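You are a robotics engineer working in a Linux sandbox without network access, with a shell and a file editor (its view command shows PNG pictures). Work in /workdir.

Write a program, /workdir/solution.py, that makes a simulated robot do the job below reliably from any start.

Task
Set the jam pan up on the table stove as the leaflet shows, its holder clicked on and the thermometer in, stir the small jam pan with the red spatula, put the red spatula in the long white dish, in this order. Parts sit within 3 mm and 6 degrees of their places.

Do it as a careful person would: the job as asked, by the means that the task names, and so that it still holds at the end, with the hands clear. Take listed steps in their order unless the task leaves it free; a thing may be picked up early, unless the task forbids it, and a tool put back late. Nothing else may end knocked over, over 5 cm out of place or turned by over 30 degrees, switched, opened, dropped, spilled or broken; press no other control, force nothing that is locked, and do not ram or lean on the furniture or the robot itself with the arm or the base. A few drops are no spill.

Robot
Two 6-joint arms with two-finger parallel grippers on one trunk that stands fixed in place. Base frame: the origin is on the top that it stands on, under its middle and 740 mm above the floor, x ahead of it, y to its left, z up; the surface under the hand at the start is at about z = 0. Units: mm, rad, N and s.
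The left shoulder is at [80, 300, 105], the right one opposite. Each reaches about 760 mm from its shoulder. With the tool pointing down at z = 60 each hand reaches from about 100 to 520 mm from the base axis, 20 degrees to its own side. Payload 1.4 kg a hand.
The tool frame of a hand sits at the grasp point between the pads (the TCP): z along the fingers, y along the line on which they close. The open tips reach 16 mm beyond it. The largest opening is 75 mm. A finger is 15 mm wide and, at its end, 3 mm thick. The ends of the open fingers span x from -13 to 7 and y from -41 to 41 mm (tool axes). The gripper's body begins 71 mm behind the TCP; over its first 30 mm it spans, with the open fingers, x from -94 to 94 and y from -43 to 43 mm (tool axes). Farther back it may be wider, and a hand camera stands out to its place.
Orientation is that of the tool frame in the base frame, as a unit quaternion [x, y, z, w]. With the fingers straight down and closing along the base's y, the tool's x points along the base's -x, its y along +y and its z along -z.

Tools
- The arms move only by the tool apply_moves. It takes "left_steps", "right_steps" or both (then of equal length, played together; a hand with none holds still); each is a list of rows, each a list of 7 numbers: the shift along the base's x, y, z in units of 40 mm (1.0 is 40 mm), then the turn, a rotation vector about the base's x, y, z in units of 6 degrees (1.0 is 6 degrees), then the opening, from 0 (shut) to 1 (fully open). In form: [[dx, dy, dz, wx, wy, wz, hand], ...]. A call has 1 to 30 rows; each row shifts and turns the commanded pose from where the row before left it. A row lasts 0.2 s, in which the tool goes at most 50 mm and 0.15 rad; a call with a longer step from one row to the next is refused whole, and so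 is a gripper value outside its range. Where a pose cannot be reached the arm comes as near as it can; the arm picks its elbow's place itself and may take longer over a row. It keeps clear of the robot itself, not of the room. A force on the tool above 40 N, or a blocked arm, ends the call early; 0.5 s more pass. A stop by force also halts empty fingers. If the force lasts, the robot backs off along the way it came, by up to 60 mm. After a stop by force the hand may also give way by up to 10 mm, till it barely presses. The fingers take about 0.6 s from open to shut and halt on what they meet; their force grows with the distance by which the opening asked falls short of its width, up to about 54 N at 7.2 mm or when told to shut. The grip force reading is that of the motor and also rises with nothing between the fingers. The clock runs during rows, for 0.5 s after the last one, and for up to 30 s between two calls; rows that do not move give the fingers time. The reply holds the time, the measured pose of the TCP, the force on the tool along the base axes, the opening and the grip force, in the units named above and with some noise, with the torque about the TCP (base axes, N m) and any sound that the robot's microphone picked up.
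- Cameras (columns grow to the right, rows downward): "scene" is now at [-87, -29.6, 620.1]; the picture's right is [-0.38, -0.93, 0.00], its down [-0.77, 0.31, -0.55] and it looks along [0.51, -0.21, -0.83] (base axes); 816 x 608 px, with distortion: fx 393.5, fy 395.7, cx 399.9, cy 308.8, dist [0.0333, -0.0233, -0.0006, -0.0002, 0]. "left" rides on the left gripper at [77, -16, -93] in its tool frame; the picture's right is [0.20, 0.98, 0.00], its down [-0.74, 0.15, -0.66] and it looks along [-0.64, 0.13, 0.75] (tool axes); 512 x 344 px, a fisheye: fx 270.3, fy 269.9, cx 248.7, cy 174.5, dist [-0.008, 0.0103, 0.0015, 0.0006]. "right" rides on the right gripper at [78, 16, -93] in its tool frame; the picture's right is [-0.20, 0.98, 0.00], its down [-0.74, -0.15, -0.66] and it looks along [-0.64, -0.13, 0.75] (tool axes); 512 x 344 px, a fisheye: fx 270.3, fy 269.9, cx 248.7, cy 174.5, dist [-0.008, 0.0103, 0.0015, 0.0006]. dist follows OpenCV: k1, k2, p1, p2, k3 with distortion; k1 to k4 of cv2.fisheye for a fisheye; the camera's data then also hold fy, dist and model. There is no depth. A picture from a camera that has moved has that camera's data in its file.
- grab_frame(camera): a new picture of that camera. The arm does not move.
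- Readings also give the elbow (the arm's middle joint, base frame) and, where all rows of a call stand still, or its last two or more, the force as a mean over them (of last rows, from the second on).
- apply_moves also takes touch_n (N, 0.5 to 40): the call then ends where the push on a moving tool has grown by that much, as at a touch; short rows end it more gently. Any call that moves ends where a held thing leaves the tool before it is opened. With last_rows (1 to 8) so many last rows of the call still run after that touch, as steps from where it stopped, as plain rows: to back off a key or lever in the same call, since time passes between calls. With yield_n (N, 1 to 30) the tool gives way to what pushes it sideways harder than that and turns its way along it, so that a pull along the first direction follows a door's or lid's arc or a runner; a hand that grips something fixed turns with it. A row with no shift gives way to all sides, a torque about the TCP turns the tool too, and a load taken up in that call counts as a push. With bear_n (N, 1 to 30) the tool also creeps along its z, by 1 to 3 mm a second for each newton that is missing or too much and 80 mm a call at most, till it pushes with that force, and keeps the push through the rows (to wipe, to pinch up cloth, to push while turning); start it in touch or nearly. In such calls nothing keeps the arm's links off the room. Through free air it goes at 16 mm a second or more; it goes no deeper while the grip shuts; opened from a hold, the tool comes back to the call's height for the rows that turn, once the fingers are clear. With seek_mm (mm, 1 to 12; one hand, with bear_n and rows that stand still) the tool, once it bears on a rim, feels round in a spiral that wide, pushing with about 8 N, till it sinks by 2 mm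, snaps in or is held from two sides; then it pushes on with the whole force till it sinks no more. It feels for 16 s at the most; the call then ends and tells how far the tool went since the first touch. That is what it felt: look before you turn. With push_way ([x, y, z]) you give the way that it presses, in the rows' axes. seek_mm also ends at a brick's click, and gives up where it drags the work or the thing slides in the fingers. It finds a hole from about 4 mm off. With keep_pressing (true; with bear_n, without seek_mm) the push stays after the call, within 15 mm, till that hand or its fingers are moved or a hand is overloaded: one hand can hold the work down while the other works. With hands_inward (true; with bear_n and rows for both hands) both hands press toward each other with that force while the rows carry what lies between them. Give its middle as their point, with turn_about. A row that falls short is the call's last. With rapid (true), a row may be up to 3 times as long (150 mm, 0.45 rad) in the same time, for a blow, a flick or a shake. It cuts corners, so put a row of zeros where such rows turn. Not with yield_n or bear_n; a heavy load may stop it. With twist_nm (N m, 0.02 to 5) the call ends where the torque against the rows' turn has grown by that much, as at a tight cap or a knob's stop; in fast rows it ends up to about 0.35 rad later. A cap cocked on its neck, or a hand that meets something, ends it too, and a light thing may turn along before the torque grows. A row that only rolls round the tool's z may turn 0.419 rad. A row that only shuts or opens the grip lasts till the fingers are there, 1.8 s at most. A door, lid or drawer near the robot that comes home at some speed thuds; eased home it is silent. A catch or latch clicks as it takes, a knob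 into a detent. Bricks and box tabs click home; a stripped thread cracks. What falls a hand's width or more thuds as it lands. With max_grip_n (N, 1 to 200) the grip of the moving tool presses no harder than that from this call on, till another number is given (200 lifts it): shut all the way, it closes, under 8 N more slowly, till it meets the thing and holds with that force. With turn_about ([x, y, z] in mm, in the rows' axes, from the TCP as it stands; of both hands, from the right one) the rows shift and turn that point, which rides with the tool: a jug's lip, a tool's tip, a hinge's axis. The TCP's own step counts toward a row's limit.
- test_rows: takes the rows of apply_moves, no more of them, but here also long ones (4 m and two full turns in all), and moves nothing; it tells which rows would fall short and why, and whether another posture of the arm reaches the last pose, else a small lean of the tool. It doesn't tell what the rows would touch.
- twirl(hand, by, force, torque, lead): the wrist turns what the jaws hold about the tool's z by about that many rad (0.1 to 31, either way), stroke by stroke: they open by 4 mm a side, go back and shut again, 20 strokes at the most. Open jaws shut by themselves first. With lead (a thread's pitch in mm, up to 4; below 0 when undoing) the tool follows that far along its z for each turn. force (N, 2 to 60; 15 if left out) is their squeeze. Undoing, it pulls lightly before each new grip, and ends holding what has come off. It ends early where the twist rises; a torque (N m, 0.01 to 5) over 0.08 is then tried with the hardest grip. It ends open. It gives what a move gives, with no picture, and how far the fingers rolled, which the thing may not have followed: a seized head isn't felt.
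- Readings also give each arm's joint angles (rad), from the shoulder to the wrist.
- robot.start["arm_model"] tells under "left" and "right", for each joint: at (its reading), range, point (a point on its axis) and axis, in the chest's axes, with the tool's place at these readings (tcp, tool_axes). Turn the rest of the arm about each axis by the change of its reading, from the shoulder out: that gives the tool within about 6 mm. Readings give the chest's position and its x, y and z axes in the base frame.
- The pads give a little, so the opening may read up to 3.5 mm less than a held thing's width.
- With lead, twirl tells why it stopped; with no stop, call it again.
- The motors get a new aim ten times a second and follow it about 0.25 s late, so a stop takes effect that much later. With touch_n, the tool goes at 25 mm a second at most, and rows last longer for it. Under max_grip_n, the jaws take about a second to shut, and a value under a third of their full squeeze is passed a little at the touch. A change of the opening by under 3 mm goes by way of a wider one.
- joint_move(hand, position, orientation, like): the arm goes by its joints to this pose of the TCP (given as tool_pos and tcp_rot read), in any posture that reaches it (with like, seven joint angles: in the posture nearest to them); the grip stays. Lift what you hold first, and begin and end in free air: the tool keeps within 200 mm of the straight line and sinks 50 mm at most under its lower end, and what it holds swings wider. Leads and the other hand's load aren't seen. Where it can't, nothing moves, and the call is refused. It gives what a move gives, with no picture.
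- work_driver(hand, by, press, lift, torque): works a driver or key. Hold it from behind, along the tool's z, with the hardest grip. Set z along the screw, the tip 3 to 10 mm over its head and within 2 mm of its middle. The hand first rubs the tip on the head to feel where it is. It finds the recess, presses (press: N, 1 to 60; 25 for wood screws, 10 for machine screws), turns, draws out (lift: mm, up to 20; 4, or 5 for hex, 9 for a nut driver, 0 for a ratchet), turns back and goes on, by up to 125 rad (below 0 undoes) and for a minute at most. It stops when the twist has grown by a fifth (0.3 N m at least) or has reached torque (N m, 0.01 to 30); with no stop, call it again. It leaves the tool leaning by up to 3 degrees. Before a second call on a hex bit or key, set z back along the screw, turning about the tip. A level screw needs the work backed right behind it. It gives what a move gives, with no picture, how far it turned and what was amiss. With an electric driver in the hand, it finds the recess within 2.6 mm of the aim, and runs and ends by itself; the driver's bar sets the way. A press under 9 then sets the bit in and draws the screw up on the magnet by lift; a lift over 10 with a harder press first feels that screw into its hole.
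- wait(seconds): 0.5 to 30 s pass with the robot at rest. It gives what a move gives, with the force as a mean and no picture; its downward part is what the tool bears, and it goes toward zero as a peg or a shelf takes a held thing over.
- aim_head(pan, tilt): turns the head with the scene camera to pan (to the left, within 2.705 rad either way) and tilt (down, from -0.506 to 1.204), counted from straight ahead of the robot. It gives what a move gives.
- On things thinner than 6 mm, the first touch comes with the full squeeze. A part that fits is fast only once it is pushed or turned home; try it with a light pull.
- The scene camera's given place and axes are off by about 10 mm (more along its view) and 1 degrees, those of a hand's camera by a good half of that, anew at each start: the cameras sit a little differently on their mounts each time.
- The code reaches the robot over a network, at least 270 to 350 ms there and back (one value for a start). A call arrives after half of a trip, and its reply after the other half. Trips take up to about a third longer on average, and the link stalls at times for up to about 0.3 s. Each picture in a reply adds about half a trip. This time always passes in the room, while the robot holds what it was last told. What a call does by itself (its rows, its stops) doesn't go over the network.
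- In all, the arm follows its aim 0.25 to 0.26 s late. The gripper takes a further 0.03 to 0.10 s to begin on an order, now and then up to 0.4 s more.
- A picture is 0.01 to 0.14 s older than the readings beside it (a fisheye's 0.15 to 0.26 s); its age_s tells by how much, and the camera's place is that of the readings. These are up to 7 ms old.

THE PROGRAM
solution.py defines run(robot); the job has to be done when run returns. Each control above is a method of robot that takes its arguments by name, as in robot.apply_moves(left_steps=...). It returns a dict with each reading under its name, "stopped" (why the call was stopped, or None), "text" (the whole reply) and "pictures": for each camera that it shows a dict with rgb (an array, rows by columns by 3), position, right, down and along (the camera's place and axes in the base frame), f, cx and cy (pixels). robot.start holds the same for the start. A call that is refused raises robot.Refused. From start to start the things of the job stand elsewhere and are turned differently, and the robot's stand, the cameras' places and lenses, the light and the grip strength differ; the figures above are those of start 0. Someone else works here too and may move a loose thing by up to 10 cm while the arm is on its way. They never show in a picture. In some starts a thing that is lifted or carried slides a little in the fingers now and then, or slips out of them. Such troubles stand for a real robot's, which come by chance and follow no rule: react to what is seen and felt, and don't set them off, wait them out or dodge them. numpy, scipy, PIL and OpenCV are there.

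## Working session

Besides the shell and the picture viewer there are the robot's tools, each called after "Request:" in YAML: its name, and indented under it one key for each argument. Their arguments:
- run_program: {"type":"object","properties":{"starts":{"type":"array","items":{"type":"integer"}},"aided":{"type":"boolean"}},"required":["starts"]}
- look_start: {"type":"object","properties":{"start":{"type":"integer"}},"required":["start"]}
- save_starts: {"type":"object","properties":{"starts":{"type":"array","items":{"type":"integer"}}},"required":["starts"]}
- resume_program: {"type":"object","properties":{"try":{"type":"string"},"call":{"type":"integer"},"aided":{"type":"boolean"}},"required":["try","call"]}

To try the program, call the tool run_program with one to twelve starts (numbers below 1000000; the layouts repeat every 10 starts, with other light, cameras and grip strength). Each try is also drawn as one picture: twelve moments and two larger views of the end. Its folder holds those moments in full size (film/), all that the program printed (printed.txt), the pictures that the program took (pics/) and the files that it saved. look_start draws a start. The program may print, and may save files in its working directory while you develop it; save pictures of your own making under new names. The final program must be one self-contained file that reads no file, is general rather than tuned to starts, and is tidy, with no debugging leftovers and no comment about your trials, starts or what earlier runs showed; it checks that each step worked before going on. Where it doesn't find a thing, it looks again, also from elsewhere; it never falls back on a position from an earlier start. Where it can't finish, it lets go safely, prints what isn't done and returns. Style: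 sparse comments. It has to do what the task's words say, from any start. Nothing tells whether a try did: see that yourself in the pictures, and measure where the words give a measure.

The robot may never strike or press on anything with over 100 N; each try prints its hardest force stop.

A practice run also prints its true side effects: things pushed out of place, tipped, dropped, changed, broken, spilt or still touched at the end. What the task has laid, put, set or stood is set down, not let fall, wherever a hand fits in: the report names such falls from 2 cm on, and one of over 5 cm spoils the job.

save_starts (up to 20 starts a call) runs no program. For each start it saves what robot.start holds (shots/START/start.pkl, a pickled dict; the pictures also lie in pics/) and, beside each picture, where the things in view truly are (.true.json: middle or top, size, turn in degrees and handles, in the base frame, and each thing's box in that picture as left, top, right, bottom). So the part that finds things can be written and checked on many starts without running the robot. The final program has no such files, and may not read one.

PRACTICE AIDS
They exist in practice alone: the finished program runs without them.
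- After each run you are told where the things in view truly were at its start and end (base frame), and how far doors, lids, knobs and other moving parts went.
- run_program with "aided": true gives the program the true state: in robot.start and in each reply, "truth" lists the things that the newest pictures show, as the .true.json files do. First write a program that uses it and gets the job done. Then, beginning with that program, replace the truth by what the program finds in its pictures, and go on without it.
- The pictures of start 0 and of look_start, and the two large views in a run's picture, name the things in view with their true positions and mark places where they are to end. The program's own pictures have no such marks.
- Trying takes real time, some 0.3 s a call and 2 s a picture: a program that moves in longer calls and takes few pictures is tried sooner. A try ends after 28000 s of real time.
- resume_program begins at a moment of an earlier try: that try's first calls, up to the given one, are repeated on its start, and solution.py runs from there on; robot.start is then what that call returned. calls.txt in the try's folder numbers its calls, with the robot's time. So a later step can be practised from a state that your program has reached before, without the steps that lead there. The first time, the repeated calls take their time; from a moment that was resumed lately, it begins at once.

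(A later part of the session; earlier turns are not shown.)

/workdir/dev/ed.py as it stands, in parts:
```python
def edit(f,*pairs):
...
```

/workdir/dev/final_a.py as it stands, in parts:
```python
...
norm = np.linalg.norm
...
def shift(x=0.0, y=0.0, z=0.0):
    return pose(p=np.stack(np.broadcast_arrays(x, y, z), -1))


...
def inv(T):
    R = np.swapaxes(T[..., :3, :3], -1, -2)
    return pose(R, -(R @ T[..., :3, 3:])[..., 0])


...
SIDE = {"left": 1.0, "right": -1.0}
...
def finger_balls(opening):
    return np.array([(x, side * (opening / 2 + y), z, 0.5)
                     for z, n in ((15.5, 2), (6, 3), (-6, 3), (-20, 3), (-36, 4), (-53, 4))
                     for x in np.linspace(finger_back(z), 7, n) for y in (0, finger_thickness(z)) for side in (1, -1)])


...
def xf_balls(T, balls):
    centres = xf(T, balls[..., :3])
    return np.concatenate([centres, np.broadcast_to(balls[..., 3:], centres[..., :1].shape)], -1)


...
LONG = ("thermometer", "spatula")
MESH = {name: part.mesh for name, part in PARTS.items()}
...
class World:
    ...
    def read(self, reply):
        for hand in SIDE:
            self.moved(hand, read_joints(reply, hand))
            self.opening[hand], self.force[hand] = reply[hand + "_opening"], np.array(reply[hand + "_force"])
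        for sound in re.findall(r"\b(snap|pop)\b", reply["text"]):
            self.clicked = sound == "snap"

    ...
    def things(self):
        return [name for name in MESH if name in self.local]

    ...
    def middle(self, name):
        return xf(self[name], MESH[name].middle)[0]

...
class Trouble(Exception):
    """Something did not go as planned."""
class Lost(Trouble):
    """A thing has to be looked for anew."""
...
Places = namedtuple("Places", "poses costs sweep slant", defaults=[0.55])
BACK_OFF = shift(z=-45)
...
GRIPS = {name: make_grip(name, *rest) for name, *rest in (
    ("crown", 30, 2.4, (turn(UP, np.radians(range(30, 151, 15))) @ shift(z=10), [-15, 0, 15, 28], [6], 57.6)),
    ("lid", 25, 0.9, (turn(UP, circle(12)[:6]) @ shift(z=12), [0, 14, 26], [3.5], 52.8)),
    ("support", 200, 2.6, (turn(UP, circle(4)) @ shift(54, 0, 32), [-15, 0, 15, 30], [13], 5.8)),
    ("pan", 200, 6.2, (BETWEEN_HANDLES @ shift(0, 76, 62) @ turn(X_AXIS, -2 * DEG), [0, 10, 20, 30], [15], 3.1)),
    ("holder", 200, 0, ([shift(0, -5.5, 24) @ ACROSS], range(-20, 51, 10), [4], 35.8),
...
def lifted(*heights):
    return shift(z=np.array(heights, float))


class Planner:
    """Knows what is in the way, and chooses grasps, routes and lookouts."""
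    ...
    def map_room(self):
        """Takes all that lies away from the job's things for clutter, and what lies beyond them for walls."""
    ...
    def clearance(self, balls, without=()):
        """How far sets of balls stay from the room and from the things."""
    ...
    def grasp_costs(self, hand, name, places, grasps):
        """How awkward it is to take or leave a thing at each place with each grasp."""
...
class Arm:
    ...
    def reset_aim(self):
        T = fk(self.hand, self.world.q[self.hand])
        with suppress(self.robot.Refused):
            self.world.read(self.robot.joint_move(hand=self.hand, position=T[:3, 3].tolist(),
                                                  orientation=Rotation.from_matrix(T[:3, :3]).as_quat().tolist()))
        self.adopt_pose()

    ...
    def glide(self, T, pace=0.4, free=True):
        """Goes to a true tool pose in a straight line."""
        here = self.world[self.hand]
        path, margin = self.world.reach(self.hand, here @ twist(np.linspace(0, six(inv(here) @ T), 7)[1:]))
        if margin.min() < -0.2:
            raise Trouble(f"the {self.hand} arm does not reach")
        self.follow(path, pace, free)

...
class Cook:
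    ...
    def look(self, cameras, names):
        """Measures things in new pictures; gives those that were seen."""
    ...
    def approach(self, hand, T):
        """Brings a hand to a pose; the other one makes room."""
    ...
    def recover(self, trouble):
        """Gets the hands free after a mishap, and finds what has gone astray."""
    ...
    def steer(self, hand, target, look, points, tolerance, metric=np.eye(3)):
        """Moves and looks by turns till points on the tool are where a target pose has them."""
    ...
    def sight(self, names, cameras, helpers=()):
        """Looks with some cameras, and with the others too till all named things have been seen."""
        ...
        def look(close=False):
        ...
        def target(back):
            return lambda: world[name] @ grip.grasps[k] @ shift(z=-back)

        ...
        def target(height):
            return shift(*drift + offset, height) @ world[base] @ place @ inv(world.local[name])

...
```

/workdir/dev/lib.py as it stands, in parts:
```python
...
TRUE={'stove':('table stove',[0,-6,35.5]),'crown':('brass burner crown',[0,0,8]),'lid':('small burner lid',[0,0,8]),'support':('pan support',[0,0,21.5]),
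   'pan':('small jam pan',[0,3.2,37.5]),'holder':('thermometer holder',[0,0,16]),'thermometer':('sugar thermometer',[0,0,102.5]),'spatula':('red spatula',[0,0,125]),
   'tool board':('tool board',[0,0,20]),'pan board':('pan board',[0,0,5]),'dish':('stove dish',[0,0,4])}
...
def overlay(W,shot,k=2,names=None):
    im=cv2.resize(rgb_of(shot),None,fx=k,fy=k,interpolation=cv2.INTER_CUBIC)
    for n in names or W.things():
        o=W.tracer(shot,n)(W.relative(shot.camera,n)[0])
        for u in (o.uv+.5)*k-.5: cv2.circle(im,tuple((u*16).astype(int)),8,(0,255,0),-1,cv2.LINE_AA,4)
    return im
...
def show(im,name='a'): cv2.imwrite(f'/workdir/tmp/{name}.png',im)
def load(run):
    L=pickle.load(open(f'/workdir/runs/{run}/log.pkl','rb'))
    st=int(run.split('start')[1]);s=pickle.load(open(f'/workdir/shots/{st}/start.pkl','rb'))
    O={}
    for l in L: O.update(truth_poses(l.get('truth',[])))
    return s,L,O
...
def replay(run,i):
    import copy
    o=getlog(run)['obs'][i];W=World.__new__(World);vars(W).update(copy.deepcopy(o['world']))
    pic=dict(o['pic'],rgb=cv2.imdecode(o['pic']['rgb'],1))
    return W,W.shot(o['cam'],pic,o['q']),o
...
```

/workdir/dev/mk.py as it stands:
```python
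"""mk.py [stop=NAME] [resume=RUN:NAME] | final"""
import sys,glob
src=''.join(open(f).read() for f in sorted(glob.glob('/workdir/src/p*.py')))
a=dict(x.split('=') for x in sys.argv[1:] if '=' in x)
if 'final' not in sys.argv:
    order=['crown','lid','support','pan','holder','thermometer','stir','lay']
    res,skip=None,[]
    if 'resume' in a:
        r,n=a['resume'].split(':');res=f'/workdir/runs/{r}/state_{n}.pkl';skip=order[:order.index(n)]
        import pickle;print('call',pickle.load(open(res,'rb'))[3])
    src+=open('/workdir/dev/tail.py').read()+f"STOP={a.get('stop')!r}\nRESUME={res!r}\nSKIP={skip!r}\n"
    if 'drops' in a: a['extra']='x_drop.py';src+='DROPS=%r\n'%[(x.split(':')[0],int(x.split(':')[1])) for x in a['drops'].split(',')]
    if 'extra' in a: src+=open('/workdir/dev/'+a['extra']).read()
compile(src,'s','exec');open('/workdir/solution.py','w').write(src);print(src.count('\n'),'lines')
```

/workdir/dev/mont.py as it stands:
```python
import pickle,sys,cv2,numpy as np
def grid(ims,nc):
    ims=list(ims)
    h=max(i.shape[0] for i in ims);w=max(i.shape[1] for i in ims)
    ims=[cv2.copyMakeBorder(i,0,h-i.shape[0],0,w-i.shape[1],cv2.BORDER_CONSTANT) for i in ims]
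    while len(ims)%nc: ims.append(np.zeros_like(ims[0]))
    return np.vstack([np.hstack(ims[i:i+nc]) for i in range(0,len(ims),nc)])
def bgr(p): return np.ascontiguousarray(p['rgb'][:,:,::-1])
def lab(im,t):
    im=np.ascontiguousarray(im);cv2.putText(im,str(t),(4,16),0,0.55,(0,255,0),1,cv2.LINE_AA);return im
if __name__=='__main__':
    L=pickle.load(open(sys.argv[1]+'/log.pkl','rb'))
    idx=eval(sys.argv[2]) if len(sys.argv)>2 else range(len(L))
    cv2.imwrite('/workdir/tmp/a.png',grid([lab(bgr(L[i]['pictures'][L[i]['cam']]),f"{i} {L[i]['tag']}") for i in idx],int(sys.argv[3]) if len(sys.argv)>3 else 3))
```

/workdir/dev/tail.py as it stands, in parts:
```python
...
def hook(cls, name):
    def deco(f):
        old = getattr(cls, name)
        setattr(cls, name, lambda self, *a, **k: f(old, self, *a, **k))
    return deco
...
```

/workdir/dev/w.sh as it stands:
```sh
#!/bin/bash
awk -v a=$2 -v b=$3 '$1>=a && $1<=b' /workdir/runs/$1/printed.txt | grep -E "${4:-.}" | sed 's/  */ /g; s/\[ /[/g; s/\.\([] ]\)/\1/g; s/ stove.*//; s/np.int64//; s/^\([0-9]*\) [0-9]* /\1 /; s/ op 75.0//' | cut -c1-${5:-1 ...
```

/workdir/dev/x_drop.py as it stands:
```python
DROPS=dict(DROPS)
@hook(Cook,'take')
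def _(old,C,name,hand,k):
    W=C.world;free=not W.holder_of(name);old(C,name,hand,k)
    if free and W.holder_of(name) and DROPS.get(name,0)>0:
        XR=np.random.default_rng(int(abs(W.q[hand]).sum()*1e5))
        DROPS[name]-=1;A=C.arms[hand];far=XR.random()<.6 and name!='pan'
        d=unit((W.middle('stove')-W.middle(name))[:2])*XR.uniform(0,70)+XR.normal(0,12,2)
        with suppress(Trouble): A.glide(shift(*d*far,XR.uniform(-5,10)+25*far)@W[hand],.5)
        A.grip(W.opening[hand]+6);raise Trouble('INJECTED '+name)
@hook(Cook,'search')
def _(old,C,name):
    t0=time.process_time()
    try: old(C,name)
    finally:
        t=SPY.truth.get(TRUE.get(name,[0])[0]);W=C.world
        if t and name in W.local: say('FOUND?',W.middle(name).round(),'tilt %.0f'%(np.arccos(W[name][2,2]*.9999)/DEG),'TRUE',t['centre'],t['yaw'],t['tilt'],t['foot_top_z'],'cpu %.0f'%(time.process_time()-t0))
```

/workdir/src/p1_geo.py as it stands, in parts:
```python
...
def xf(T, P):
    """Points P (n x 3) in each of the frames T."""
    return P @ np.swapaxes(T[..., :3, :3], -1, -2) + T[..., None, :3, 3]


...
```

```bash
cd /workdir/dev; sed -n '195,459p' ../src/p3_see.py; grep -n "def finger_balls" -A14 ../src/p1_geo.py; cat lib.py
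```

```text
            x = np.linalg.solve(information + prior, outline.J.T @ (weight * r) - prior @ x0)
        score = np.mean(quality * np.exp(-0.5 * ((r - outline.J @ x) / (2 * sigma)) ** 2))
        T = T @ twist(x)
        fit = Fit(T, information, score, outline.borders(), outline.count, outline.share, outline.cover,
                  outline.P.mean(0))
        outline = trace(T) if width > 1.5 else outline
    return fit


# What the robot believes

class World:
    """A tree of frames (cameras, arms, things) whose errors share one Kalman filter."""

    def __init__(self, start):
        names = ["scene camera", *MESH]
        names += [hand + part for hand in SIDE for part in ("", " base", " joints", " sag", " camera")]
        self.slot = {name: slice(6 * i, 6 * i + 6) for i, name in enumerate(names)}
        self.P = np.zeros((6 * len(names),) * 2)
        self.local, self.parent, self.values = {}, {}, {}
        self.q, self.link_q, self.opening, self.force, self.gains = {}, {}, {}, {}, {}
        self.clicked, self.fallen = False, set()
        self.put("scene camera", camera_pose(start["pictures"]["scene"]), spread([8, 8, 14], 0.8))
        for hand in SIDE:
            self.q[hand] = self.link_q[hand] = read_joints(start, hand)
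            self.opening[hand] = start[hand + "_opening"]
            for part, mean, deviation in ((" joints", [0, 0.5, 0.5, 0, 0, 0], [0.45, 0.7, 0.7, 2.6, 1.8, 2.6]),
                                          (" sag", [0, 0.04, 0, 0.3, 0.7, 0.5], [0.01, 0.04, 0.04, 0.2, 0.2, 0.3])):
                self.values[hand + part] = np.radians(mean)
                self.P[self.slot[hand + part], self.slot[hand + part]] = np.diag(np.radians(deviation) ** 2)
            self.put(hand + " base", turn(Y_AXIS, -DEG), spread([11, 3.5, 3], [0.25, 0.5, 0.05]))
            self.put(hand, np.eye(4), TOOL_NOISE, hand + " base")
            self.put(hand + " camera", MOUNT[hand], spread([4, 4, 8], 0.5), hand)

    def put(self, name, local, cov, parent=None):
        s = self.slot[name]
        self.local[name], self.parent[name] = local, parent
        self.P[s], self.P[:, s] = 0, 0
        self.P[s, s] = cov

    def chain(self, name):
        """A frame's pose, and how its twist in the base frame depends on the filter's state."""
        if name is None:
            return np.eye(4), np.zeros((6, len(self.P)))
        T, J = self.chain(self.parent[name])
        if name in SIDE:
            frames = link_frames(name, self.posture(name))
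            J[:, self.slot[name + " joints"]] = adjoint(T) @ joint_twists(name, frames)
            J[:, self.slot[name + " sag"]] = J[:, self.slot[name + " joints"]] * own_load(name, self.q[name])
            T = T @ frames[-1] @ TOOL_OFFSET
        T = T @ self.local[name]
        J[:, self.slot[name]] = adjoint(T)
        return T, J

    def __getitem__(self, name):
        if name in SIDE:
            return self.tool(name, self.posture(name))
        return self[self.parent[name]] @ self.local[name] if name else np.eye(4)

    def bend(self, hand, q):
        """How far the joints truly stand beyond their readings."""
        return self.values[hand + " joints"] + self.values[hand + " sag"] * own_load(hand, q)

    def posture(self, hand):
        return self.link_q[hand] + self.bend(hand, self.q[hand])

    def tool(self, hand, q):
        return self.local[hand + " base"] @ fk(hand, q) @ TOOL_OFFSET @ self.local[hand]

    def reach(self, hand, T):
        """Postures for true tool poses, and their least distance to a limit (below 0: out of reach)."""
        q, room = ik(hand, inv(self.local[hand + " base"]) @ T @ inv(TOOL_OFFSET @ self.local[hand]))
        motors = q - self.values[hand + " joints"]
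        return q, np.minimum(np.minimum(motors - Q_LOW, Q_HIGH - motors).min(-1), room / 100)

    def balls(self, hand, q, carried=np.zeros((0, 4))):
        return xf_balls(self.local[hand + " base"], arm_balls(hand, q, carried))

    def read(self, reply):
        for hand in SIDE:
            self.moved(hand, read_joints(reply, hand))
            self.opening[hand], self.force[hand] = reply[hand + "_opening"], np.array(reply[hand + "_force"])
        for sound in re.findall(r"\b(snap|pop)\b", reply["text"]):
            self.clicked = sound == "snap"

    def moved(self, hand, q):
        s, keep = self.slot[hand], np.exp(-np.abs(q - self.q[hand]).max() / 0.5)
        self.q[hand], self.link_q[hand] = q, np.clip(self.link_q[hand], q - BACKLASH, q + BACKLASH)
        self.local[hand] = twist(keep * six(self.local[hand]))
        self.P[s] *= keep
        self.P[:, s] *= keep
        self.P[s, s] += (1 - keep ** 2) * TOOL_NOISE

    def things(self):
        return [name for name in MESH if name in self.local]

    def holder_of(self, name):
        return self.parent[name] if self.parent[name] in SIDE else None

    def riders(self, frame):
        """The things that move with a frame."""
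        direct = [name for name in self.things() if self.parent[name] == frame]
        return direct + [name for child in direct for name in self.riders(child)]

    def middle(self, name):
        return xf(self[name], MESH[name].middle)[0]

    def looseness(self, name, mm, degrees):
        """A thing's own covariance for sliding on what it stands on, or between the fingers."""
        if self.parent[name] in SIDE:
            A, cov = adjoint(inv(self.local[name])), spread([mm, 0.3 * mm, mm], [0.5 * degrees, degrees, 0.5 * degrees])
        else:
            A = adjoint(inv(self[name]) @ pose(p=self.middle(name)))
            height, tilt = np.minimum((7, 7) if name in self.fallen else PARTS[name].slack, (mm, degrees))
            cov = spread([mm, mm, height], [tilt, tilt, degrees])
        return A @ cov @ A.T

    def enter(self, name, T, mm, degrees, parent=None):
        self.put(name, inv(self[parent]) @ T, 0, parent)
        self.loosen(name, mm, degrees)

    def attach(self, name, parent, mm, degrees, change=np.eye(4)):
        """Lets a thing ride on another frame, with a change of pose in its own axes."""
        T, H, _ = self.relative(parent, name)
        F = np.eye(len(self.P))
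        F[self.slot[name]] = adjoint(inv(change)) @ H
        self.local[name], self.parent[name], self.P = T @ change, parent, F @ self.P @ F.T
        self.loosen(name, mm, degrees)

    def drop(self, name):
        self.attach(name, None, 0, 0)
        self.fallen.add(name)

    def loosen(self, name, mm, degrees):
        self.P[self.slot[name], self.slot[name]] += self.looseness(name, mm, degrees)

    def relative(self, frame, name):
        """A thing's pose in a frame, how its own twist depends on the state, and that twist's covariance."""
        (A, JA), (B, JB) = self.chain(frame), self.chain(name)
        H = adjoint(inv(B)) @ (JB - JA)
        return inv(A) @ B, H, H @ self.P @ H.T + spread(0.01, 0.001)

    def believe(self, shot, name, fit):
        """Takes in a fit, allowing for its bias along and across the line of sight."""
        ray, bias = (fit.centre if name in LONG else MESH[name].middle) - inv(fit.T)[:3, 3], spread(0, 0.15)
        bias[:3, :3] = 0.013 ** 2 * np.outer(ray, ray) + 0.0008 ** 2 * (ray @ ray) * np.eye(3)
        if name in LONG:
            axis, unseen = unit(np.cross(ray, UP)), 1.1 - fit.share
            for mode in (np.r_[0.08 * ray, 0, 0, 0], 0.2 * np.r_[np.cross(fit.centre, axis), axis]):
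                bias += unseen ** 2 * np.outer(mode, mode)
        self.correct(shot.camera, name, fit.T, np.linalg.solve(np.eye(6) + fit.information @ bias, fit.information))

    def correct(self, frame, name, measured, information):
        for _ in range(3):
            T, H, S = self.relative(frame, name)
            error = six(inv(T) @ measured)
            weight = np.linalg.solve(np.eye(6) + information @ S, information)
            if error @ weight @ error < 30:
                break
            self.loosen(name, max(norm(error[:3]), 1), max(norm(error[3:]) / DEG, 1))
        gain = self.P @ H.T @ weight
        self.P -= gain @ H @ self.P
        self.P = (self.P + self.P.T) / 2
        step = gain @ error
        for key in self.local:
            self.local[key] = self.local[key] @ twist(step[self.slot[key]])
        for key in self.values:
            self.values[key] = self.values[key] + step[self.slot[key]]

    def square_up(self, name):
        """A long thing that is held by its flat sides lies parallel to the pads."""
        roll = np.arcsin(self.local[name][1, 0] * np.sign(self.local[name][1, 1]) * 0.999)
        if abs(roll) < 0.5:
            self.correct(self.parent[name], name, self.local[name] @ turn(UP, -roll), np.diag([0, 0, 0, 0, 0, 1500]))

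    def fingers(self, hand):
        return {side: shift(0, side * self.opening[hand] / 2) for side in FINGERS}

    def find_mount(self, hand, pictures):
        """Measures where a hand's camera sits from the outline of its open fingers."""
        mesh = Mesh(*((xf(T, FINGERS[side].tris.reshape(-1, 3)), np.arange(FINGERS[side].tris.size // 3).reshape(-1, 3),
                       "black") for side, T in self.fingers(hand).items()))
        mesh.sharp[:] = False
        cuff, A = Mesh(box(-80, 8, -70, 70, -130, -44, "black")), adjoint(MOUNT[hand])
        fits = [align(lambda T: Outline(shot, mesh, T, [xf(T, cuff.tris)], 900), inv(MOUNT[hand]),
                      A @ spread([4, 4, 8], 0.4) @ A.T)
                for shot in 2 * [Shot(hand, picture, self.gains[hand]) for picture in pictures]]
        fit = max(filter(None, fits), key=lambda fit: fit.score)
        self.put(hand + " camera", inv(fit.T), spread(0.25, 0.08), hand)

    def shot(self, camera, picture, q=None):
        shot = Shot(camera + " camera", picture, self.gains[camera])
        shot.q = dict(q or self.q)
        self.recall(shot)
        view = inv(shot.T)
        for hand in SIDE:
            tool = view @ self[hand]
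            tris = [xf(tool @ T, FINGERS[side].tris) for side, T in self.fingers(hand).items()]
            shot.robot_tris += tris
            balls = xf_balls(view, self.balls(hand, self.posture(hand)))
            shot.balls = np.r_[shot.balls, balls[:10] if hand == camera else balls]
            if hand == camera:
                for corners in np.concatenate(tris + [xf(tool, PALM.tris)]):
                    rim = np.concatenate(np.linspace(corners, np.roll(corners, -1, 0), 8, axis=1))
                    if (rim[:, 2] > 5).any():
                        cv2.fillPoly(shot.gripper, [np.int32(np.rint(shot.lens(rim[rim[:, 2] > 5])))], 1)
                shot.gripper = cv2.dilate(shot.gripper, np.ones((7, 7), np.uint8))
        return shot

    def recall(self, shot):
        """Goes back to the arms' postures of an earlier picture."""
        for hand in SIDE:
            self.moved(hand, shot.q[hand])
        shot.T = self[shot.camera]
        return shot

    def screens(self, shot, name):
        view = inv(shot.T)
        return shot.robot_tris + [xf(view @ self[other], MESH[other].tris) for other in self.things() if other != name]

    def tracer(self, shot, name):
        screens = self.screens(shot, name)
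        return lambda T: Outline(shot, MESH[name], T, screens)

    def measure(self, shot, name, wide=True):
        T, _, S = self.relative(shot.camera, name)
        trace = self.tracer(shot, name)
        fit = align(trace, T, 2 * S + self.looseness(name, 0.7, 0.7))
        hand = self.holder_of(name)
        snug = self.parent[name] in ("pan", "holder") or hand and (
            MESH[name].radius < 50 or name in LONG and shot.camera.startswith(hand))
        if wide and not snug and fit and fit.share > 0.3 and merit(name, fit) < 0.95:
            other = align(trace, T, 2 * S + self.looseness(name, 7, 5))
            if merit(name, other) > max(merit(name, fit) + 0.13, 0.55) and other.share > 0.3:
                return other
        return fit

    def observe(self, shot, names=None):
        """Corrects the beliefs by a picture, beginning with what shows best; gives the fits that were believed."""
        names, seen = [name for name in dict.fromkeys(names or MESH) if name in self.local], {}
        for name in filter(self.holder_of, set(names) & set(LONG)):
            self.square_up(name)
        fits = {name: self.measure(shot, name) for name in names}
        order = sorted((name for name in names if fits[name]), key=lambda name: -evidence(name, fits[name]))
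        for name in order:
            fit = self.measure(shot, name) if seen else fits[name]
            T, _, S = self.relative(shot.camera, name)
            doubt = np.trace(S[:3, :3]) ** 0.5
            least, share = (0.4, 0.25) if self.holder_of(name) else (np.interp(doubt, (3, 6), (0.42, 0.55)), 0.45)
            if merit(name, fit) > least and fit.share > min(0.15 + 2 * doubt / MESH[name].radius, share):
                self.loosen(name, 0.1, 0.1)
                self.believe(shot, name, fit)
                seen[name], shot.T = fit, self[shot.camera]
        return seen


def merit(name, fit, pool=gmean):
    """How well a fit matches; about 1 where the thing truly is."""
    return fit.score * pool(fit.borders) ** 0.35 / PARTS[name].clarity if fit else 0.0


def evidence(name, fit):
    return (merit(name, fit) - 0.5) * (fit.count * fit.share) ** 0.5


176:def finger_balls(opening):
177-    return np.array([(x, side * (opening / 2 + y), z, 0.5)
178-                     for z, n in ((15.5, 2), (6, 3), (-6, 3), (-20, 3), (-36, 4), (-53, 4))
179-                     for x in np.linspace(finger_back(z), 7, n) for y in (0, finger_thickness(z)) for side in (1, -1)])
180-
181-
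182-def palm_balls(hand):
183-    y = -18 * SIDE[hand]
184-    return np.array([(x, y, -82, 23) for x, y in product((-72, -40, -8), (-38, 0, 38))]
185-                    + [(-44, 0, -125, 32), (-44, 0, -166, 34), (85, y, -102, 20), (55, y * 0.7, -110, 12),
186-                       (25, y * 0.4, -116, 12), (0, y * 0.2, -120, 12)], float)
187-
188-
189-def arm_balls(hand, q, carried):
190-    """Balls (x, y, z, radius) that cover an arm, followed by those that its tool carries."""
import os
os.environ['OMP_NUM_THREADS']='1';os.environ['OPENBLAS_NUM_THREADS']='1'
import glob,pickle,sys,time,json
for f in sorted(glob.glob('/workdir/src/p*.py')): exec(compile(open(f).read(),f,'exec'))
from mont import grid,bgr,lab as label
cv2.setNumThreads(1)
np.set_printoptions(precision=2,suppress=True,linewidth=190)
TRUE={'stove':('table stove',[0,-6,35.5]),'crown':('brass burner crown',[0,0,8]),'lid':('small burner lid',[0,0,8]),'support':('pan support',[0,0,21.5]),
   'pan':('small jam pan',[0,3.2,37.5]),'holder':('thermometer holder',[0,0,16]),'thermometer':('sugar thermometer',[0,0,102.5]),'spatula':('red spatula',[0,0,125]),
   'tool board':('tool board',[0,0,20]),'pan board':('pan board',[0,0,5]),'dish':('stove dish',[0,0,4])}
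def truth_poses(tr):
    tr={t['name']:t for t in tr};out={}
    for n,(name,c) in TRUE.items():
        if name not in tr: continue
        t=tr[name]
        if n=='dish': out[n]=shift(*t['top'][:2])@turn(UP,t['yaw']*DEG);continue
        p=np.array(t['centre'],float);p[2]=np.mean(t['foot_top_z'])
        R=rot([0,0,(t['yaw']+45*(n=='support'))*DEG])@rot([t['tilt']*DEG*(1 if n=='holder' else -1),0,0])
        out[n]=pose(R,p-R@c)
    return out
def sixd(T): return six(T)*[1,1,1,1/DEG,1/DEG,1/DEG]
def rgb_of(shot): return (255*np.clip(cv2.cvtColor(shot.lab,cv2.COLOR_Lab2BGR),0,1)**.7).astype(np.uint8)
def overlay(W,shot,k=2,names=None):
    im=cv2.resize(rgb_of(shot),None,fx=k,fy=k,interpolation=cv2.INTER_CUBIC)
    for n in names or W.things():
        o=W.tracer(shot,n)(W.relative(shot.camera,n)[0])
        for u in (o.uv+.5)*k-.5: cv2.circle(im,tuple((u*16).astype(int)),8,(0,255,0),-1,cv2.LINE_AA,4)
    return im
def closeup(shot,T,o,P,rad,size=380):
    X=xf(T,np.array([P],float))[0];uv=shot.lens(X);r=rad*shot.f[0]/norm(X)
    k=size/(2*r)*(-1 if shot.fisheye else 1);A=np.array([[k,0,size/2-k*uv[0]],[0,k,size/2-k*uv[1]]])
    im=cv2.warpAffine(rgb_of(shot),A,(size,size),flags=cv2.INTER_CUBIC)
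    for u in (o.uv if o else []): cv2.circle(im,tuple(((A[:,:2]@u+A[:,2])*16).astype(int)),12,(0,255,0),-1,cv2.LINE_AA,4)
    return im
def show(im,name='a'): cv2.imwrite(f'/workdir/tmp/{name}.png',im)
def load(run):
    L=pickle.load(open(f'/workdir/runs/{run}/log.pkl','rb'))
    st=int(run.split('start')[1]);s=pickle.load(open(f'/workdir/shots/{st}/start.pkl','rb'))
    O={}
    for l in L: O.update(truth_poses(l.get('truth',[])))
    return s,L,O
_logs={}
def getlog(run):
    run=glob.glob(f'/workdir/runs/{run}*')[0] if not os.path.exists(f'/workdir/runs/{run}') else f'/workdir/runs/{run}'
    if run not in _logs: _logs.clear();_logs[run]=pickle.load(open(run+'/log.pkl','rb'))
    return _logs[run]
def replay(run,i):
    import copy
    o=getlog(run)['obs'][i];W=World.__new__(World);vars(W).update(copy.deepcopy(o['world']))
    pic=dict(o['pic'],rgb=cv2.imdecode(o['pic']['rgb'],1))
    return W,W.shot(o['cam'],pic,o['q']),o
def planner_at(run,i):
    W=replay(run,i)[0];P=Planner(W);st=pickle.load(open(glob.glob(f'/workdir/runs/{run}/state_crown.pkl')[0],'rb'));vars(P).update(st[1]);P.map_room();return W,P
```

```bash
cd /workdir/dev; cat > x_lost.py <<'E'
@hook(Cook,'survey')
def _(old,C):
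    old(C);W=C.world;W.read(SPY.r.start)
    for h in SIDE: C.arms[h].jaws=W.opening[h];C.arms[h].reset_aim()
    C.recover(Lost(LOSTNAME))
LOSTNAME='thermometer'
DROPS=[]
E
cat x_drop.py >> x_lost.py; python mk.py resume=033_start177:thermometer extra=x_lost.py stop=stir
```

```text
call 189
2183 lines
```

Request:
resume_program:
  try: "032_start177"
  call: 199
  aided: true

```text
start 177: the program ran to its end; ended at 539 s after 97 calls; force stops 0; side effects: none; picture: runs/034_start177/film.png
truly, at the start (base frame, mm): table stove middle [408.0, -271.0, 36.0], turned 99.0 degrees; brass burner crown middle [350.0, -506.0, 18.0], turned -25.0 degrees; small burner lid middle [445.0, -515.0, 20.0], turned 175.0 degrees; pan support middle [219.0, 59.0, 32.0], turned -104.0 degrees; small jam pan middle [489.0, 52.0, 48.0], turned 176.0 degrees; sugar thermometer middle [341.0, -686.0, 28.0], turned -95.0 degrees; thermometer holder middle [243.0, -496.0, 40.0], turned -95.0 degrees; red spatula middle [342.0, -601.0, 28.0], turned -95.0 degrees; stove dish top [595.0, -630.0, 4.0], turned -90.0 degrees; blue t-shirt middle [354.0, 310.0, 32.0], its own corners (two of the hem, then the upper outer ends) [[350.0, 389.0, 1.0], [358.0, 317.0, 1.0], [256.0, 261.0, 1.0], [431.0, 365.0, 1.0]], the middle of its top edge [332.0, 226.0, 5.0], 20% lying open; tool board middle [353.0, -587.0, 20.0], turned -95.0 degrees; green jar cloth middle [628.0, 315.0, 15.0], its own corners [[594.0, 358.0, 3.0], [609.0, 224.0, 35.0], [683.0, 219.0, 10.0], [699.0, 363.0, 1.0]], 39% lying open; pan board middle [368.0, 58.0, 5.0], turned -92.0 degrees; checked tea towel middle [330.0, -828.0, 26.0], its own corners [[342.0, -760.0, 1.0], [235.0, -794.0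, 1.0], [270.0, -888.0, 1.0], [355.0, -780.0, 38.0]], 21% lying open
truly, at the end (base frame, mm): table stove middle [408.0, -271.0, 36.0], turned 99.0 degrees; brass burner crown middle [401.0, -272.0, 64.0], turned 99.0 degrees; small burner lid middle [400.0, -272.0, 74.0], turned -148.0 degrees; pan support middle [402.0, -272.0, 78.0], turned -172.0 degrees; small jam pan middle [399.0, -274.0, 130.0], turned 100.0 degrees; sugar thermometer middle [417.0, -659.0, 15.0], turned -108.0 degrees; thermometer holder middle [335.0, -285.0, 167.0], turned 100.0 degrees; red spatula middle [404.0, -624.0, 28.0], turned -90.0 degrees; stove dish top [597.0, -630.0, 4.0], turned -91.0 degrees; tool board middle [379.0, -600.0, 20.0], turned -95.0 degrees; checked tea towel middle [330.0, -828.0, 26.0], its own corners [[342.0, -760.0, 1.0], [235.0, -794.0, 1.0], [270.0, -888.0, 1.0], [355.0, -780.0, 38.0]], 21% lying open; blue t-shirt middle [354.0, 310.0, 32.0], its own corners (two of the hem, then the upper outer ends) [[350.0, 389.0, 1.0], [358.0, 317.0, 1.0], [256.0, 261.0, 1.0], [431.0, 365.0, 1.0]], the middle of its top edge [332.0, 226.0, 5.0], 20% lying open; long white dish middle [597.0, -630.0, 8.0], turned -91.0 degrees; pan board middle [368.0, 57.0, 5.0], turned -92.0 degrees
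```

```bash
cd /workdir/dev; ./w.sh 034_start177 0 290 . 120 | head -150
```

```text
191 TROUBLE the thermometer is not where it was
192 go l 4 [222 237 188] off [-1.1 0.8 -0.9] F [-1 1 -2] op 74.9
193 go r 6 [340 -608 165] off [1.1 -0.8 -0.2] F [4 -3 3] op 74.9
196 see#2 scene therm --
196 see#2 left therm --
196 see#2 right therm 1.53/0.84 d2.2
196 FOUND thermometer [307.6 -616.9 3.8 -59.9 79.9 -84.9]
196 FOUND? [405 -649 8] tilt 88 TRUE [390.0, -646.0, 15.0] -108.0 89 [8.0, 23.0] cpu 4
196 STATE thermometer cpu 5
196 PLAN thermometer ('take', 'right', (16))
197 go r 7 [380 -642 76] off [-1.3 -0.6 3.5] F [-6 6 -3] op 50.9
198 see#3 right therm 1.40/0.87 d2.4
199 go r 5 [376 -638 48] off [-0.6 1.2 5 ] F [6 -5 3] op 50.9
200 go r 1 [376 -638 47] off [-0.8 0.5 4.5] F [3 -3 8] op 50.9
201 go r 1 [376 -638 47] off [-0.8 0.5 4.5] F [-0 0 7] op 50.9
202 go r 1 [376 -638 47] off [-0.8 0.5 4.5] F [2 -2 8] op 50.9
203 see#4 right therm 1.26/0.88 d0.5
204 go r 1 [376 -639 47] off [-0.2 0.2 4.3] F [-6 6 4] op 50.9
205 go r 1 [376 -638 47] off [-0.4 0.4 4 ] F [2 -1 10] op 50.9
206 go r 1 [376 -638 47] off [-0.4 0.4 4 ] F [2 -0 11] op 50.9
207 go r 1 [376 -638 47] off [-0.5 0.4 3.5] F [-0 1 10] op 50.9
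208 see#5 right therm 1.30/0.87 d0.6
209 go r 5 [376 -639 47] off [-0.1 -0.1 4 ] F [-5 5 5] op 50.9
210 go r 5 [376 -639 47] off [-0.3 0.1 3.7] F [-6 6 6] op 50.9
211 go r 5 [376 -638 47] off [-0.5 0.3 3.6] F [-5 6 6] op 50.9
212 see#6 right therm 1.32/0.87 d0.4
212 steer 14 calls [-0.2 0.2 3.6 -0.1 0.3 0.2]
213 go r 4 [376 -638 44] off [-1.1 1.1 26.4] F [2 -1 22] op 50.9
214 go r 2 [376 -639 47] off [0.3 -0.3 0.4] F [-5 5 4] op 50.9
214 steer 2 calls [0.4 0.5 28.9 -0.2 0.4 0.2]
214 TROUBLE the right hand does not get to its aim
214 PLAN thermometer ('take', 'right', (18))
215 go r 4 [369 -640 70] off [5 -5.7 -1.4] F [6 -5 2] op 50.9
216 see#7 right therm 1.38/0.83 d1.7
217 go r 4 [370 -636 26] off [0.1 0.2 -16.7] F [-1 -1 3] op 50.9
218 go r 2 [371 -637 40] off [1 -0.9 -3.1] F [-0 -1 -3] op 50.9
219 go r 5 [370 -636 35] off [-0.2 0.5 -7.7] F [-5 4 -1] op 50.9
220 go r 1 [370 -636 39] off [-0.3 0.6 -3.7] F [0 1 -2] op 50.9
221 see#8 right therm 1.25/0.85 d2.7
222 go r 1 [368 -637 41] off [-1.5 -0.5 -2.9] F [-5 4 -2] op 50.9
223 go r 5 [370 -636 43] off [0.5 0.4 -1.2] F [-5 5 -1] op 50.9
224 see#9 right therm 1.31/0.82 d0.3
224 steer 8 calls [0.1 -0.3 -1.3 0.1 0 0.2]
225 go r 3 [373 -638 25] off [-1 0.4 5.4] F [0 -1 6] op 50.9
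226 go r 1 [373 -638 25] off [-1 0.4 5.5] F [0 -2 8] op 50.9
227 go r 1 [373 -638 25] off [-1 0.4 5.5] F [-0 -2 9] op 50.9
228 go r 1 [374 -638 25] off [-0.8 0.3 5.2] F [1 -3 12] op 50.9
229 see#10 right therm 1.24/0.81 d0.3
230 go r 1 [374 -638 25] off [-0.2 0.9 5.2] F [1 -1 13] op 50.9
231 go r 3 [371 -636 42] off [0.9 0.1 -0.8] F [-1 1 -3] op 50.9
231 steer 7 calls [0.7 -0.7 22.8 -0.1 0.2 -0 ]
231 TROUBLE the right hand does not get to its aim
231 PLAN thermometer ('take', 'right', (112))
232 go r 3 [398 -646 73] off [1.4 -2 1.3] F [4 -4 2] op 50.9
233 see#11 right therm 1.37/0.71 d0.5
234 go r 4 [407 -648 44] off [-0.3 0 0.6] F [-1 -1 2] op 50.9
235 see#12 right therm 1.23/0.72 d0.4
235 steer 2 calls [-0 0.4 0.8 -0.4 -0 0 ]
236 go r 3 [407 -649 40] off [-8.3 2.6 19.5] F [-6 3 9] op 50.9
237 go r 3 [413 -652 37] off [-2.1 -1 16.9] F [-7 5 10] op 50.9
238 go r 2 [415 -654 36] off [-0.2 -2.8 16.2] F [-6 3 15] op 50.9
239 go r 2 [406 -646 44] off [-0.8 2.1 -0.4] F [4 -4 0] op 50.9
239 steer 4 calls [-1.6 -1.4 26 -0.1 -0.2 0.1]
239 TROUBLE the right hand does not get to its aim
239 PLAN thermometer ('take', 'right', (17))
240 go r 5 [367 -630 63] off [1.6 4.2 -3.7] F [1 -0 1] op 50.9
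241 see#13 right therm 1.42/0.82 d3.2
242 go r 3 [372 -637 39] off [0.5 -1 1.8] F [0 -1 1] op 50.9
243 see#14 right therm 1.31/0.85 d1.9
243 steer 2 calls [1.8 -1.2 1.5 -0.3 0.5 -0.1]
244 go r 4 [373 -637 25] off [-2 1.7 11.8] F [2 -1 11] op 50.9
245 go r 2 [374 -637 25] off [-1.5 1.5 11.8] F [2 -2 13] op 50.9
246 go r 2 [373 -635 41] off [0.2 0.3 1.9] F [0 -1 -2] op 50.9
246 steer 3 calls [2.6 -1.4 28.3 -0.2 0.6 -0.1]
246 TROUBLE the right hand does not get to its aim
246 PLAN thermometer ('take', 'right', (111))
247 go r 3 [399 -644 64] off [0.4 0 -0.8] F [5 -3 2] op 50.9
248 see#15 right therm 1.35/0.73 d0.7
249 go r 4 [407 -647 40] off [-1.2 1.6 2.5] F [-2 1 4] op 50.9
250 go r 5 [407 -647 39] off [-1.5 2 1.9] F [-6 5 0] op 50.9
251 go r 5 [407 -647 39] off [-1.6 2.1 1.9] F [-6 6 3] op 50.9
252 go r 5 [408 -648 39] off [-0.7 1.1 2.5] F [-6 6 2] op 51.2
253 see#16 right therm 1.22/0.73 d0.3
253 steer 5 calls [0 -0.9 2.8 0.1 0 0 ]
254 go r 4 [408 -647 38] off [-9.1 4.7 24.4] F [-9 6 15] op 51.2
255 go r 1 [409 -649 40] off [1 -1.3 1 ] F [3 -4 -0] op 50.9
255 steer 2 calls [1.7 0 28.2 -0.1 0.2 -0.2]
255 TROUBLE the right hand does not get to its aim
255 PLAN thermometer ('take', 'right', (113))
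256 go r 4 [391 -644 60] off [1.5 -1.9 0.2] F [4 -4 1] op 50.9
257 see#17 right therm 1.39/0.71 d0.6
258 go r 4 [394 -644 36] off [-10.1 2.8 1.6] F [-9 6 6] op 51.2
259 go r 2 [401 -648 37] off [-3 -0.3 2.4] F [-8 4 6] op 50.9
260 go r 5 [401 -647 36] off [-2.8 0.6 1.7] F [-8 7 6] op 50.9
261 go r 5 [402 -646 37] off [-1.8 1 2.1] F [-9 5 8] op 50.9
262 see#18 right therm 1.21/0.69 d0.6
262 steer 5 calls [-0.7 -0.2 3 -0 -0.3 -0.1]
263 go r 4 [420 -658 36] off [3.7 -5.9 22.9] F [-11 7 14] op 51.2
264 go r 3 [420 -657 34] off [3.3 -5.3 21.1] F [-8 3 22] op 50.9
265 go r 3 [410 -650 43] off [7.7 -3.8 6.7] F [4 -4 1] op 50.9
265 steer 3 calls [11.4 1.9 28.7 -1.1 2.7 0.7]
265 TROUBLE the right hand does not get to its aim
265 PLAN thermometer ('take', 'right', (22))
266 go r 6 [348 -631 50] off [3.9 -4.1 -16.2] F [1 -1 3] op 50.9
267 see#19 right therm 0.89/0.84 d14.1
268 go r 3 [377 -642 47] off [8 -0.8 5.5] F [-6 4 3] op 50.9
269 go r 2 [375 -644 48] off [6 -2.5 7 ] F [5 -3 3] op 50.9
270 go r 2 [374 -644 47] off [5.1 -2.9 6 ] F [1 1 6] op 51.2
271 go r 2 [373 -644 46] off [4.1 -3 5.1] F [1 2 7] op 51.2
272 see#20 right therm 0.58/0.90 d1.8
273 go r 1 [373 -645 46] off [4.2 -3.3 5.6] F [1 -1 10] op 51.2
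274 go r 1 [373 -644 46] off [4.4 -2.7 5.6] F [-2 -1 10] op 50.9
275 go r 1 [373 -644 46] off [5.1 -2.7 5.7] F [-0 -3 12] op 50.9
276 go r 1 [373 -644 46] off [4.9 -2.5 5.8] F [3 -1 12] op 51.2
277 see#21 right therm 0.57/0.89 d1.4
278 go r 2 [373 -645 47] off [4.5 -3.1 7.8] F [-1 5 5] op 51.2
279 go r 2 [372 -645 46] off [3.3 -3.1 6.6] F [2 -1 13] op 51.2
280 go r 2 [373 -645 46] off [4.2 -2.8 6.8] F [-0 -3 14] op 50.9
281 go r 4 [352 -636 51] off [3.3 -5.1 1.3] F [4 -3 -0] op 50.9
281 steer 14 calls [-9.3 0.1 19.5 -1.7 -0.4 0.3]
281 TROUBLE the right hand does not get to its aim
281 PLAN thermometer ('take', 'right', (19))
282 go r 4 [370 -638 60] off [5.2 2.3 -2.8] F [-6 4 -2] op 50.9
283 see#22 right therm 0.73/1.00 d2.8
284 go r 4 [378 -644 47] off [0.8 1 12 ] F [-1 -1 11] op 50.9
285 go r 2 [378 -644 45] off [1 0.8 10.9] F [-1 0 15] op 51.2
286 go r 3 [372 -640 63] off [2 -1.9 2.9] F [-0 0 -3] op 50.9
286 steer 3 calls [5.5 -2.3 28.7 -0 -0.6 -0 ]
286 END cpu 50
```

```bash
cd /workdir/dev; cat > t1.py <<'E'
from lib import *
ims=[]
for i in (2,3,11):
    W,sh,o=replay('034_start177',i);t={t['name']:t for t in o['truth']}
    for n in LONG: print(i,n,W.middle(n).round(1),t[TRUE[n][0]]['centre'],t[TRUE[n][0]]['yaw'],t[TRUE[n][0]]['foot_top_z'],xf(W[n],MESH[n].skin)[:,2].min().round(1))
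    print(t['tool board']['centre'],t['tool board']['foot_top_z'])
    ims.append(np.ascontiguousarray(overlay(W,sh,1,list(LONG))[::-1,::-1]))
show(np.hstack(ims))
E
python t1.py; sed -n 150,176p ../src/p1_geo.py
```

```text
2 thermometer [ 354.9 -686.1   26.5] [390.0, -646.0, 15.0] -108.0 [8.0, 23.0] 20.9
2 spatula [ 355.3 -601.7   27.9] [342.0, -601.0, 28.0] -95.0 [22.0, 35.0] 22.9
[353.0, -587.0, 20.0] [0.0, 40.0]
3 thermometer [ 405.  -648.6    7.7] [390.0, -646.0, 15.0] -108.0 [8.0, 23.0] 0.5
3 spatula [ 355.1 -601.8   27.9] [342.0, -601.0, 28.0] -95.0 [22.0, 35.0] 22.9
[353.0, -587.0, 20.0] [0.0, 40.0]
11 thermometer [ 403.3 -648.     8.7] [390.0, -646.0, 15.0] -108.0 [8.0, 23.0] 2.7
11 spatula [ 355.2 -601.7   27.9] [344.0, -593.0, 28.0] -91.0 [22.0, 35.0] 22.9
[353.0, -587.0, 20.0] [0.0, 40.0]
def joint_twists(hand, frames):
    frames = np.array(frames[:6])
    axes = np.einsum("ijk,ik->ij", frames[:, :3, :3], joint_axes(hand))
    return np.c_[np.cross(frames[:, :3, 3], axes), axes].T


def torques(hand, q, weights):
    """Joint torques in N m from weights, each given as link, newtons and place on that link."""
    frames = link_frames(hand, q)
    twists = joint_twists(hand, frames)
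    return sum(-newtons * np.r_[UP, np.cross(xf(frames[link], np.array(at))[0], UP)] @ twists * (np.arange(6) <= link)
               for link, newtons, at in weights) / 1000


def own_load(hand, q):
    return torques(hand, q, LINK_WEIGHTS) - [0, 5, 5.3, 0.5, 0, 0]


def finger_back(z):
    return -5.8 - 0.888 * (14.8 - z)


def finger_thickness(z):
    return np.interp(z, [-53.3, -11.8, 14.8], [24.7, 7.5, 2.7])


def finger_balls(opening):
```

View /workdir/tmp/a.png

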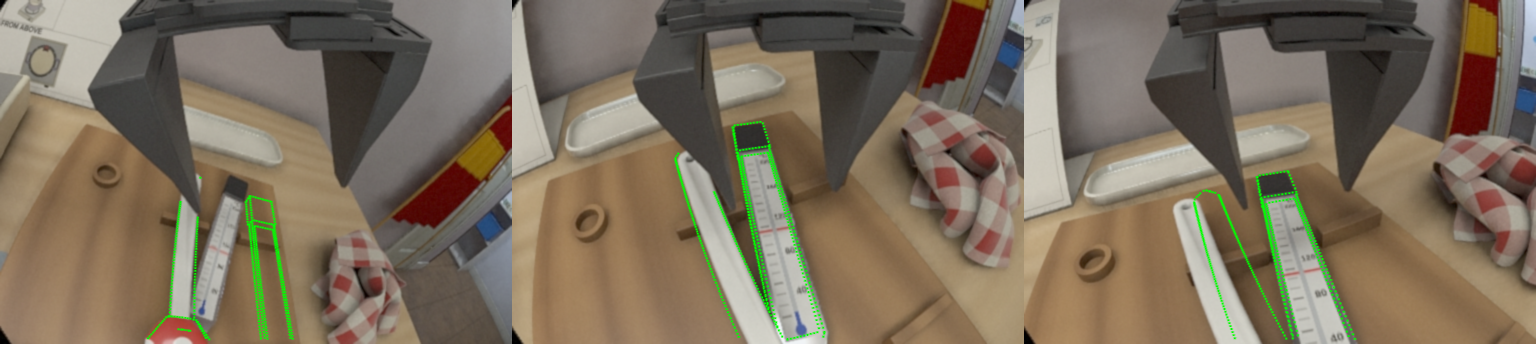

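```bash
cd /workdir/dev; cat ed.py; cat > e.py <<'E'
from ed import edit
edit('p5_plan',
'''    def grasp_costs(self, hand, name, places, grasps):
''','''    def grasp_costs(self, hand, name, places, grasps, play=20):
''',
'finger_balls(min(width + 20, 75))','finger_balls(min(width + play, 75))',
'''                here = Places(world[name][None], 0, lifted(0, 30))
                entry[hand] = self.grasp_costs(hand, name, here, grip.grasps)[0] + choice + way.clip(0, 0.5)
''','''                here, play = Places(world[name][None], 0, lifted(0, 4, 8, 30)), 9 if name in world.fallen else 20
                entry[hand] = self.grasp_costs(hand, name, here, grip.grasps, play)[0] + choice + way.clip(0, 0.5)
''',
'''    def table_stops(self, name):
''','''    def jaws(self, name, k):
        """The opening for a grasp; narrower where a thing has fallen close to others."""
        world, grip = self.world, GRIPS[name]
        openings = np.minimum(grip.widths[k] + ([22, 16, 12, 9] if name in world.fallen else [22]), 75)
        tools = lifted(4, 8, 12) @ world[name] @ grip.grasps[k]
        gaps = [self.clearance(xf_balls(tools, finger_balls(opening)), [name]).min() for opening in openings]
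        return openings[np.argmax(np.minimum(gaps, 3) + openings / 10)]

    def table_stops(self, name):
''')
edit('p7_job',
'''        arm.jaws = min(grip.widths[k] + 22, 75)
        self.approach(hand, target(55)())
        self.sight([name], [hand])
''','''        arm.jaws = jaws = self.planner.jaws(name, k)
        self.approach(hand, target(55)())
        self.sight([name], [hand], world.neighbours(name) if name in world.fallen else ())
''',
'''        lead = arm.lead.copy()
        self.steer(hand, target(0), partial(look, True), tips, 1.2)
''','''        lead, shortfall = arm.lead.copy(), self.feel_down(name, hand, target(0)()) if name in world.fallen else 0
        self.steer(hand, target(shortfall), partial(look, True), tips, 1.2)
''',
'''            self.release(hand, grip.opening)
            raise Lost(name)
''','''            self.release(hand, jaws)
            raise Lost(name)
''',
'''    def release(self, hand, opening=None):
''','''    def feel_down(self, name, hand, T):
        """Lowers the fingers round a fallen thing; gives how far short of a pose they meet what it lies on."""
        world, arm = self.world, self.arms[hand]
        for back, most in ((11, 19), (-3, 12)):
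            arm.glide(T @ shift(z=-back), 0.3, False)
            shortfall = -(inv(T) @ world[hand])[2, 3]
            if shortfall > most:
                arm.glide(T @ BACK_OFF)
                self.look([hand], [name, *world.neighbours(name)])
                raise Trouble(f"something is in the way beside the {name}")
        return max(shortfall + 0.5, 0)

    def release(self, hand, opening=None):
''')
edit('p3_see',
'''    def looseness(self, name, mm, degrees):
''','''    def neighbours(self, name):
        return [other for other in self.things() if other != name and not self.parent[other]
                and norm(self.middle(other) - self.middle(name)) < MESH[other].radius + MESH[name].radius]

    def looseness(self, name, mm, degrees):
''')
E
python e.py
cat > t2.py <<'E'
from lib import *
W=replay('034_start177',3)[0];P=Planner(W);st=pickle.load(open('/workdir/runs/033_start177/state_crown.pkl','rb'));vars(P).update(st[1]);P.map_room();P.variety=.5
n='thermometer';g=GRIPS[n]
for play,sw in ((20,lifted(0,30)),(20,lifted(0,4,8,30)),(9,lifted(0,4,8,30))):
    c=P.grasp_costs('right',n,Places(W[n][None],0,sw),g.grasps,play)[0]
    print(play,[(int(k),round(c[k],1),int(g.grasps[k][2,3]),float(P.jaws(n,k))) for k in np.argsort(c)[:10] if np.isfinite(c[k])])
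print(W.neighbours(n))
E
python t2.py | sed 's/np.float64//g'
```

```text
def edit(f,*pairs):
    f='/workdir/src/'+f.replace('.py','')+'.py';s=open(f).read()
    for a,b in zip(pairs[::2],pairs[1::2]):
        if isinstance(a,tuple):
            i=s.index(a[0]);j=s.index(a[1],i) if a[1] else len(s);s=s[:i]+b+s[j:]
        else:
            assert s.count(a)==1,(s.count(a),a);s=s.replace(a,b)
    open(f,'w').write(s)
20 [(207, (1.0), 180, 50.7), (18, (4.1), 72, 37.7), (16, (4.1), 74, 37.7), (20, (5.0), 70, 37.7)]
20 [(207, (1.0), 180, 50.7)]
9 [(207, (1.0), 180, 50.7), (18, (3.5), 72, 37.7), (16, (4.1), 74, 37.7), (206, (4.9), 183, 50.7), (20, (5.0), 70, 37.7), (110, (5.4), 117, 37.7)]
['spatula', 'dish']
```

```bash
cd /workdir/dev; cat > e.py <<'E'
from ed import edit
edit('p5_plan',
'''                here, play = Places(world[name][None], 0, lifted(0, 4, 8, 30)), 9 if name in world.fallen else 20
                entry[hand] = self.grasp_costs(hand, name, here, grip.grasps, play)[0] + choice + way.clip(0, 0.5)
''','''                here = Places(world[name][None], 0, lifted(0, 4, 8, 30))
                play, care = (9, 3) if name in world.fallen else (20, 1)
                entry[hand] = care * self.grasp_costs(hand, name, here, grip.grasps, play)[0] + choice + way.clip(0, 0.5)
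''')
edit('p5_plan','''grip.widths[k] + ([22, 16, 12, 9] if name in world.fallen else [22])''','''grip.widths[k] + np.array([22, 16, 12, 9] if name in world.fallen else [22])''')
E
python e.py; awk 'length>120{print FILENAME": "FNR}' ../src/*; python mk.py resume=033_start177:thermometer extra=x_lost.py
```

```text
../src/p5_plan.py: 310
call 189
2208 lines
```

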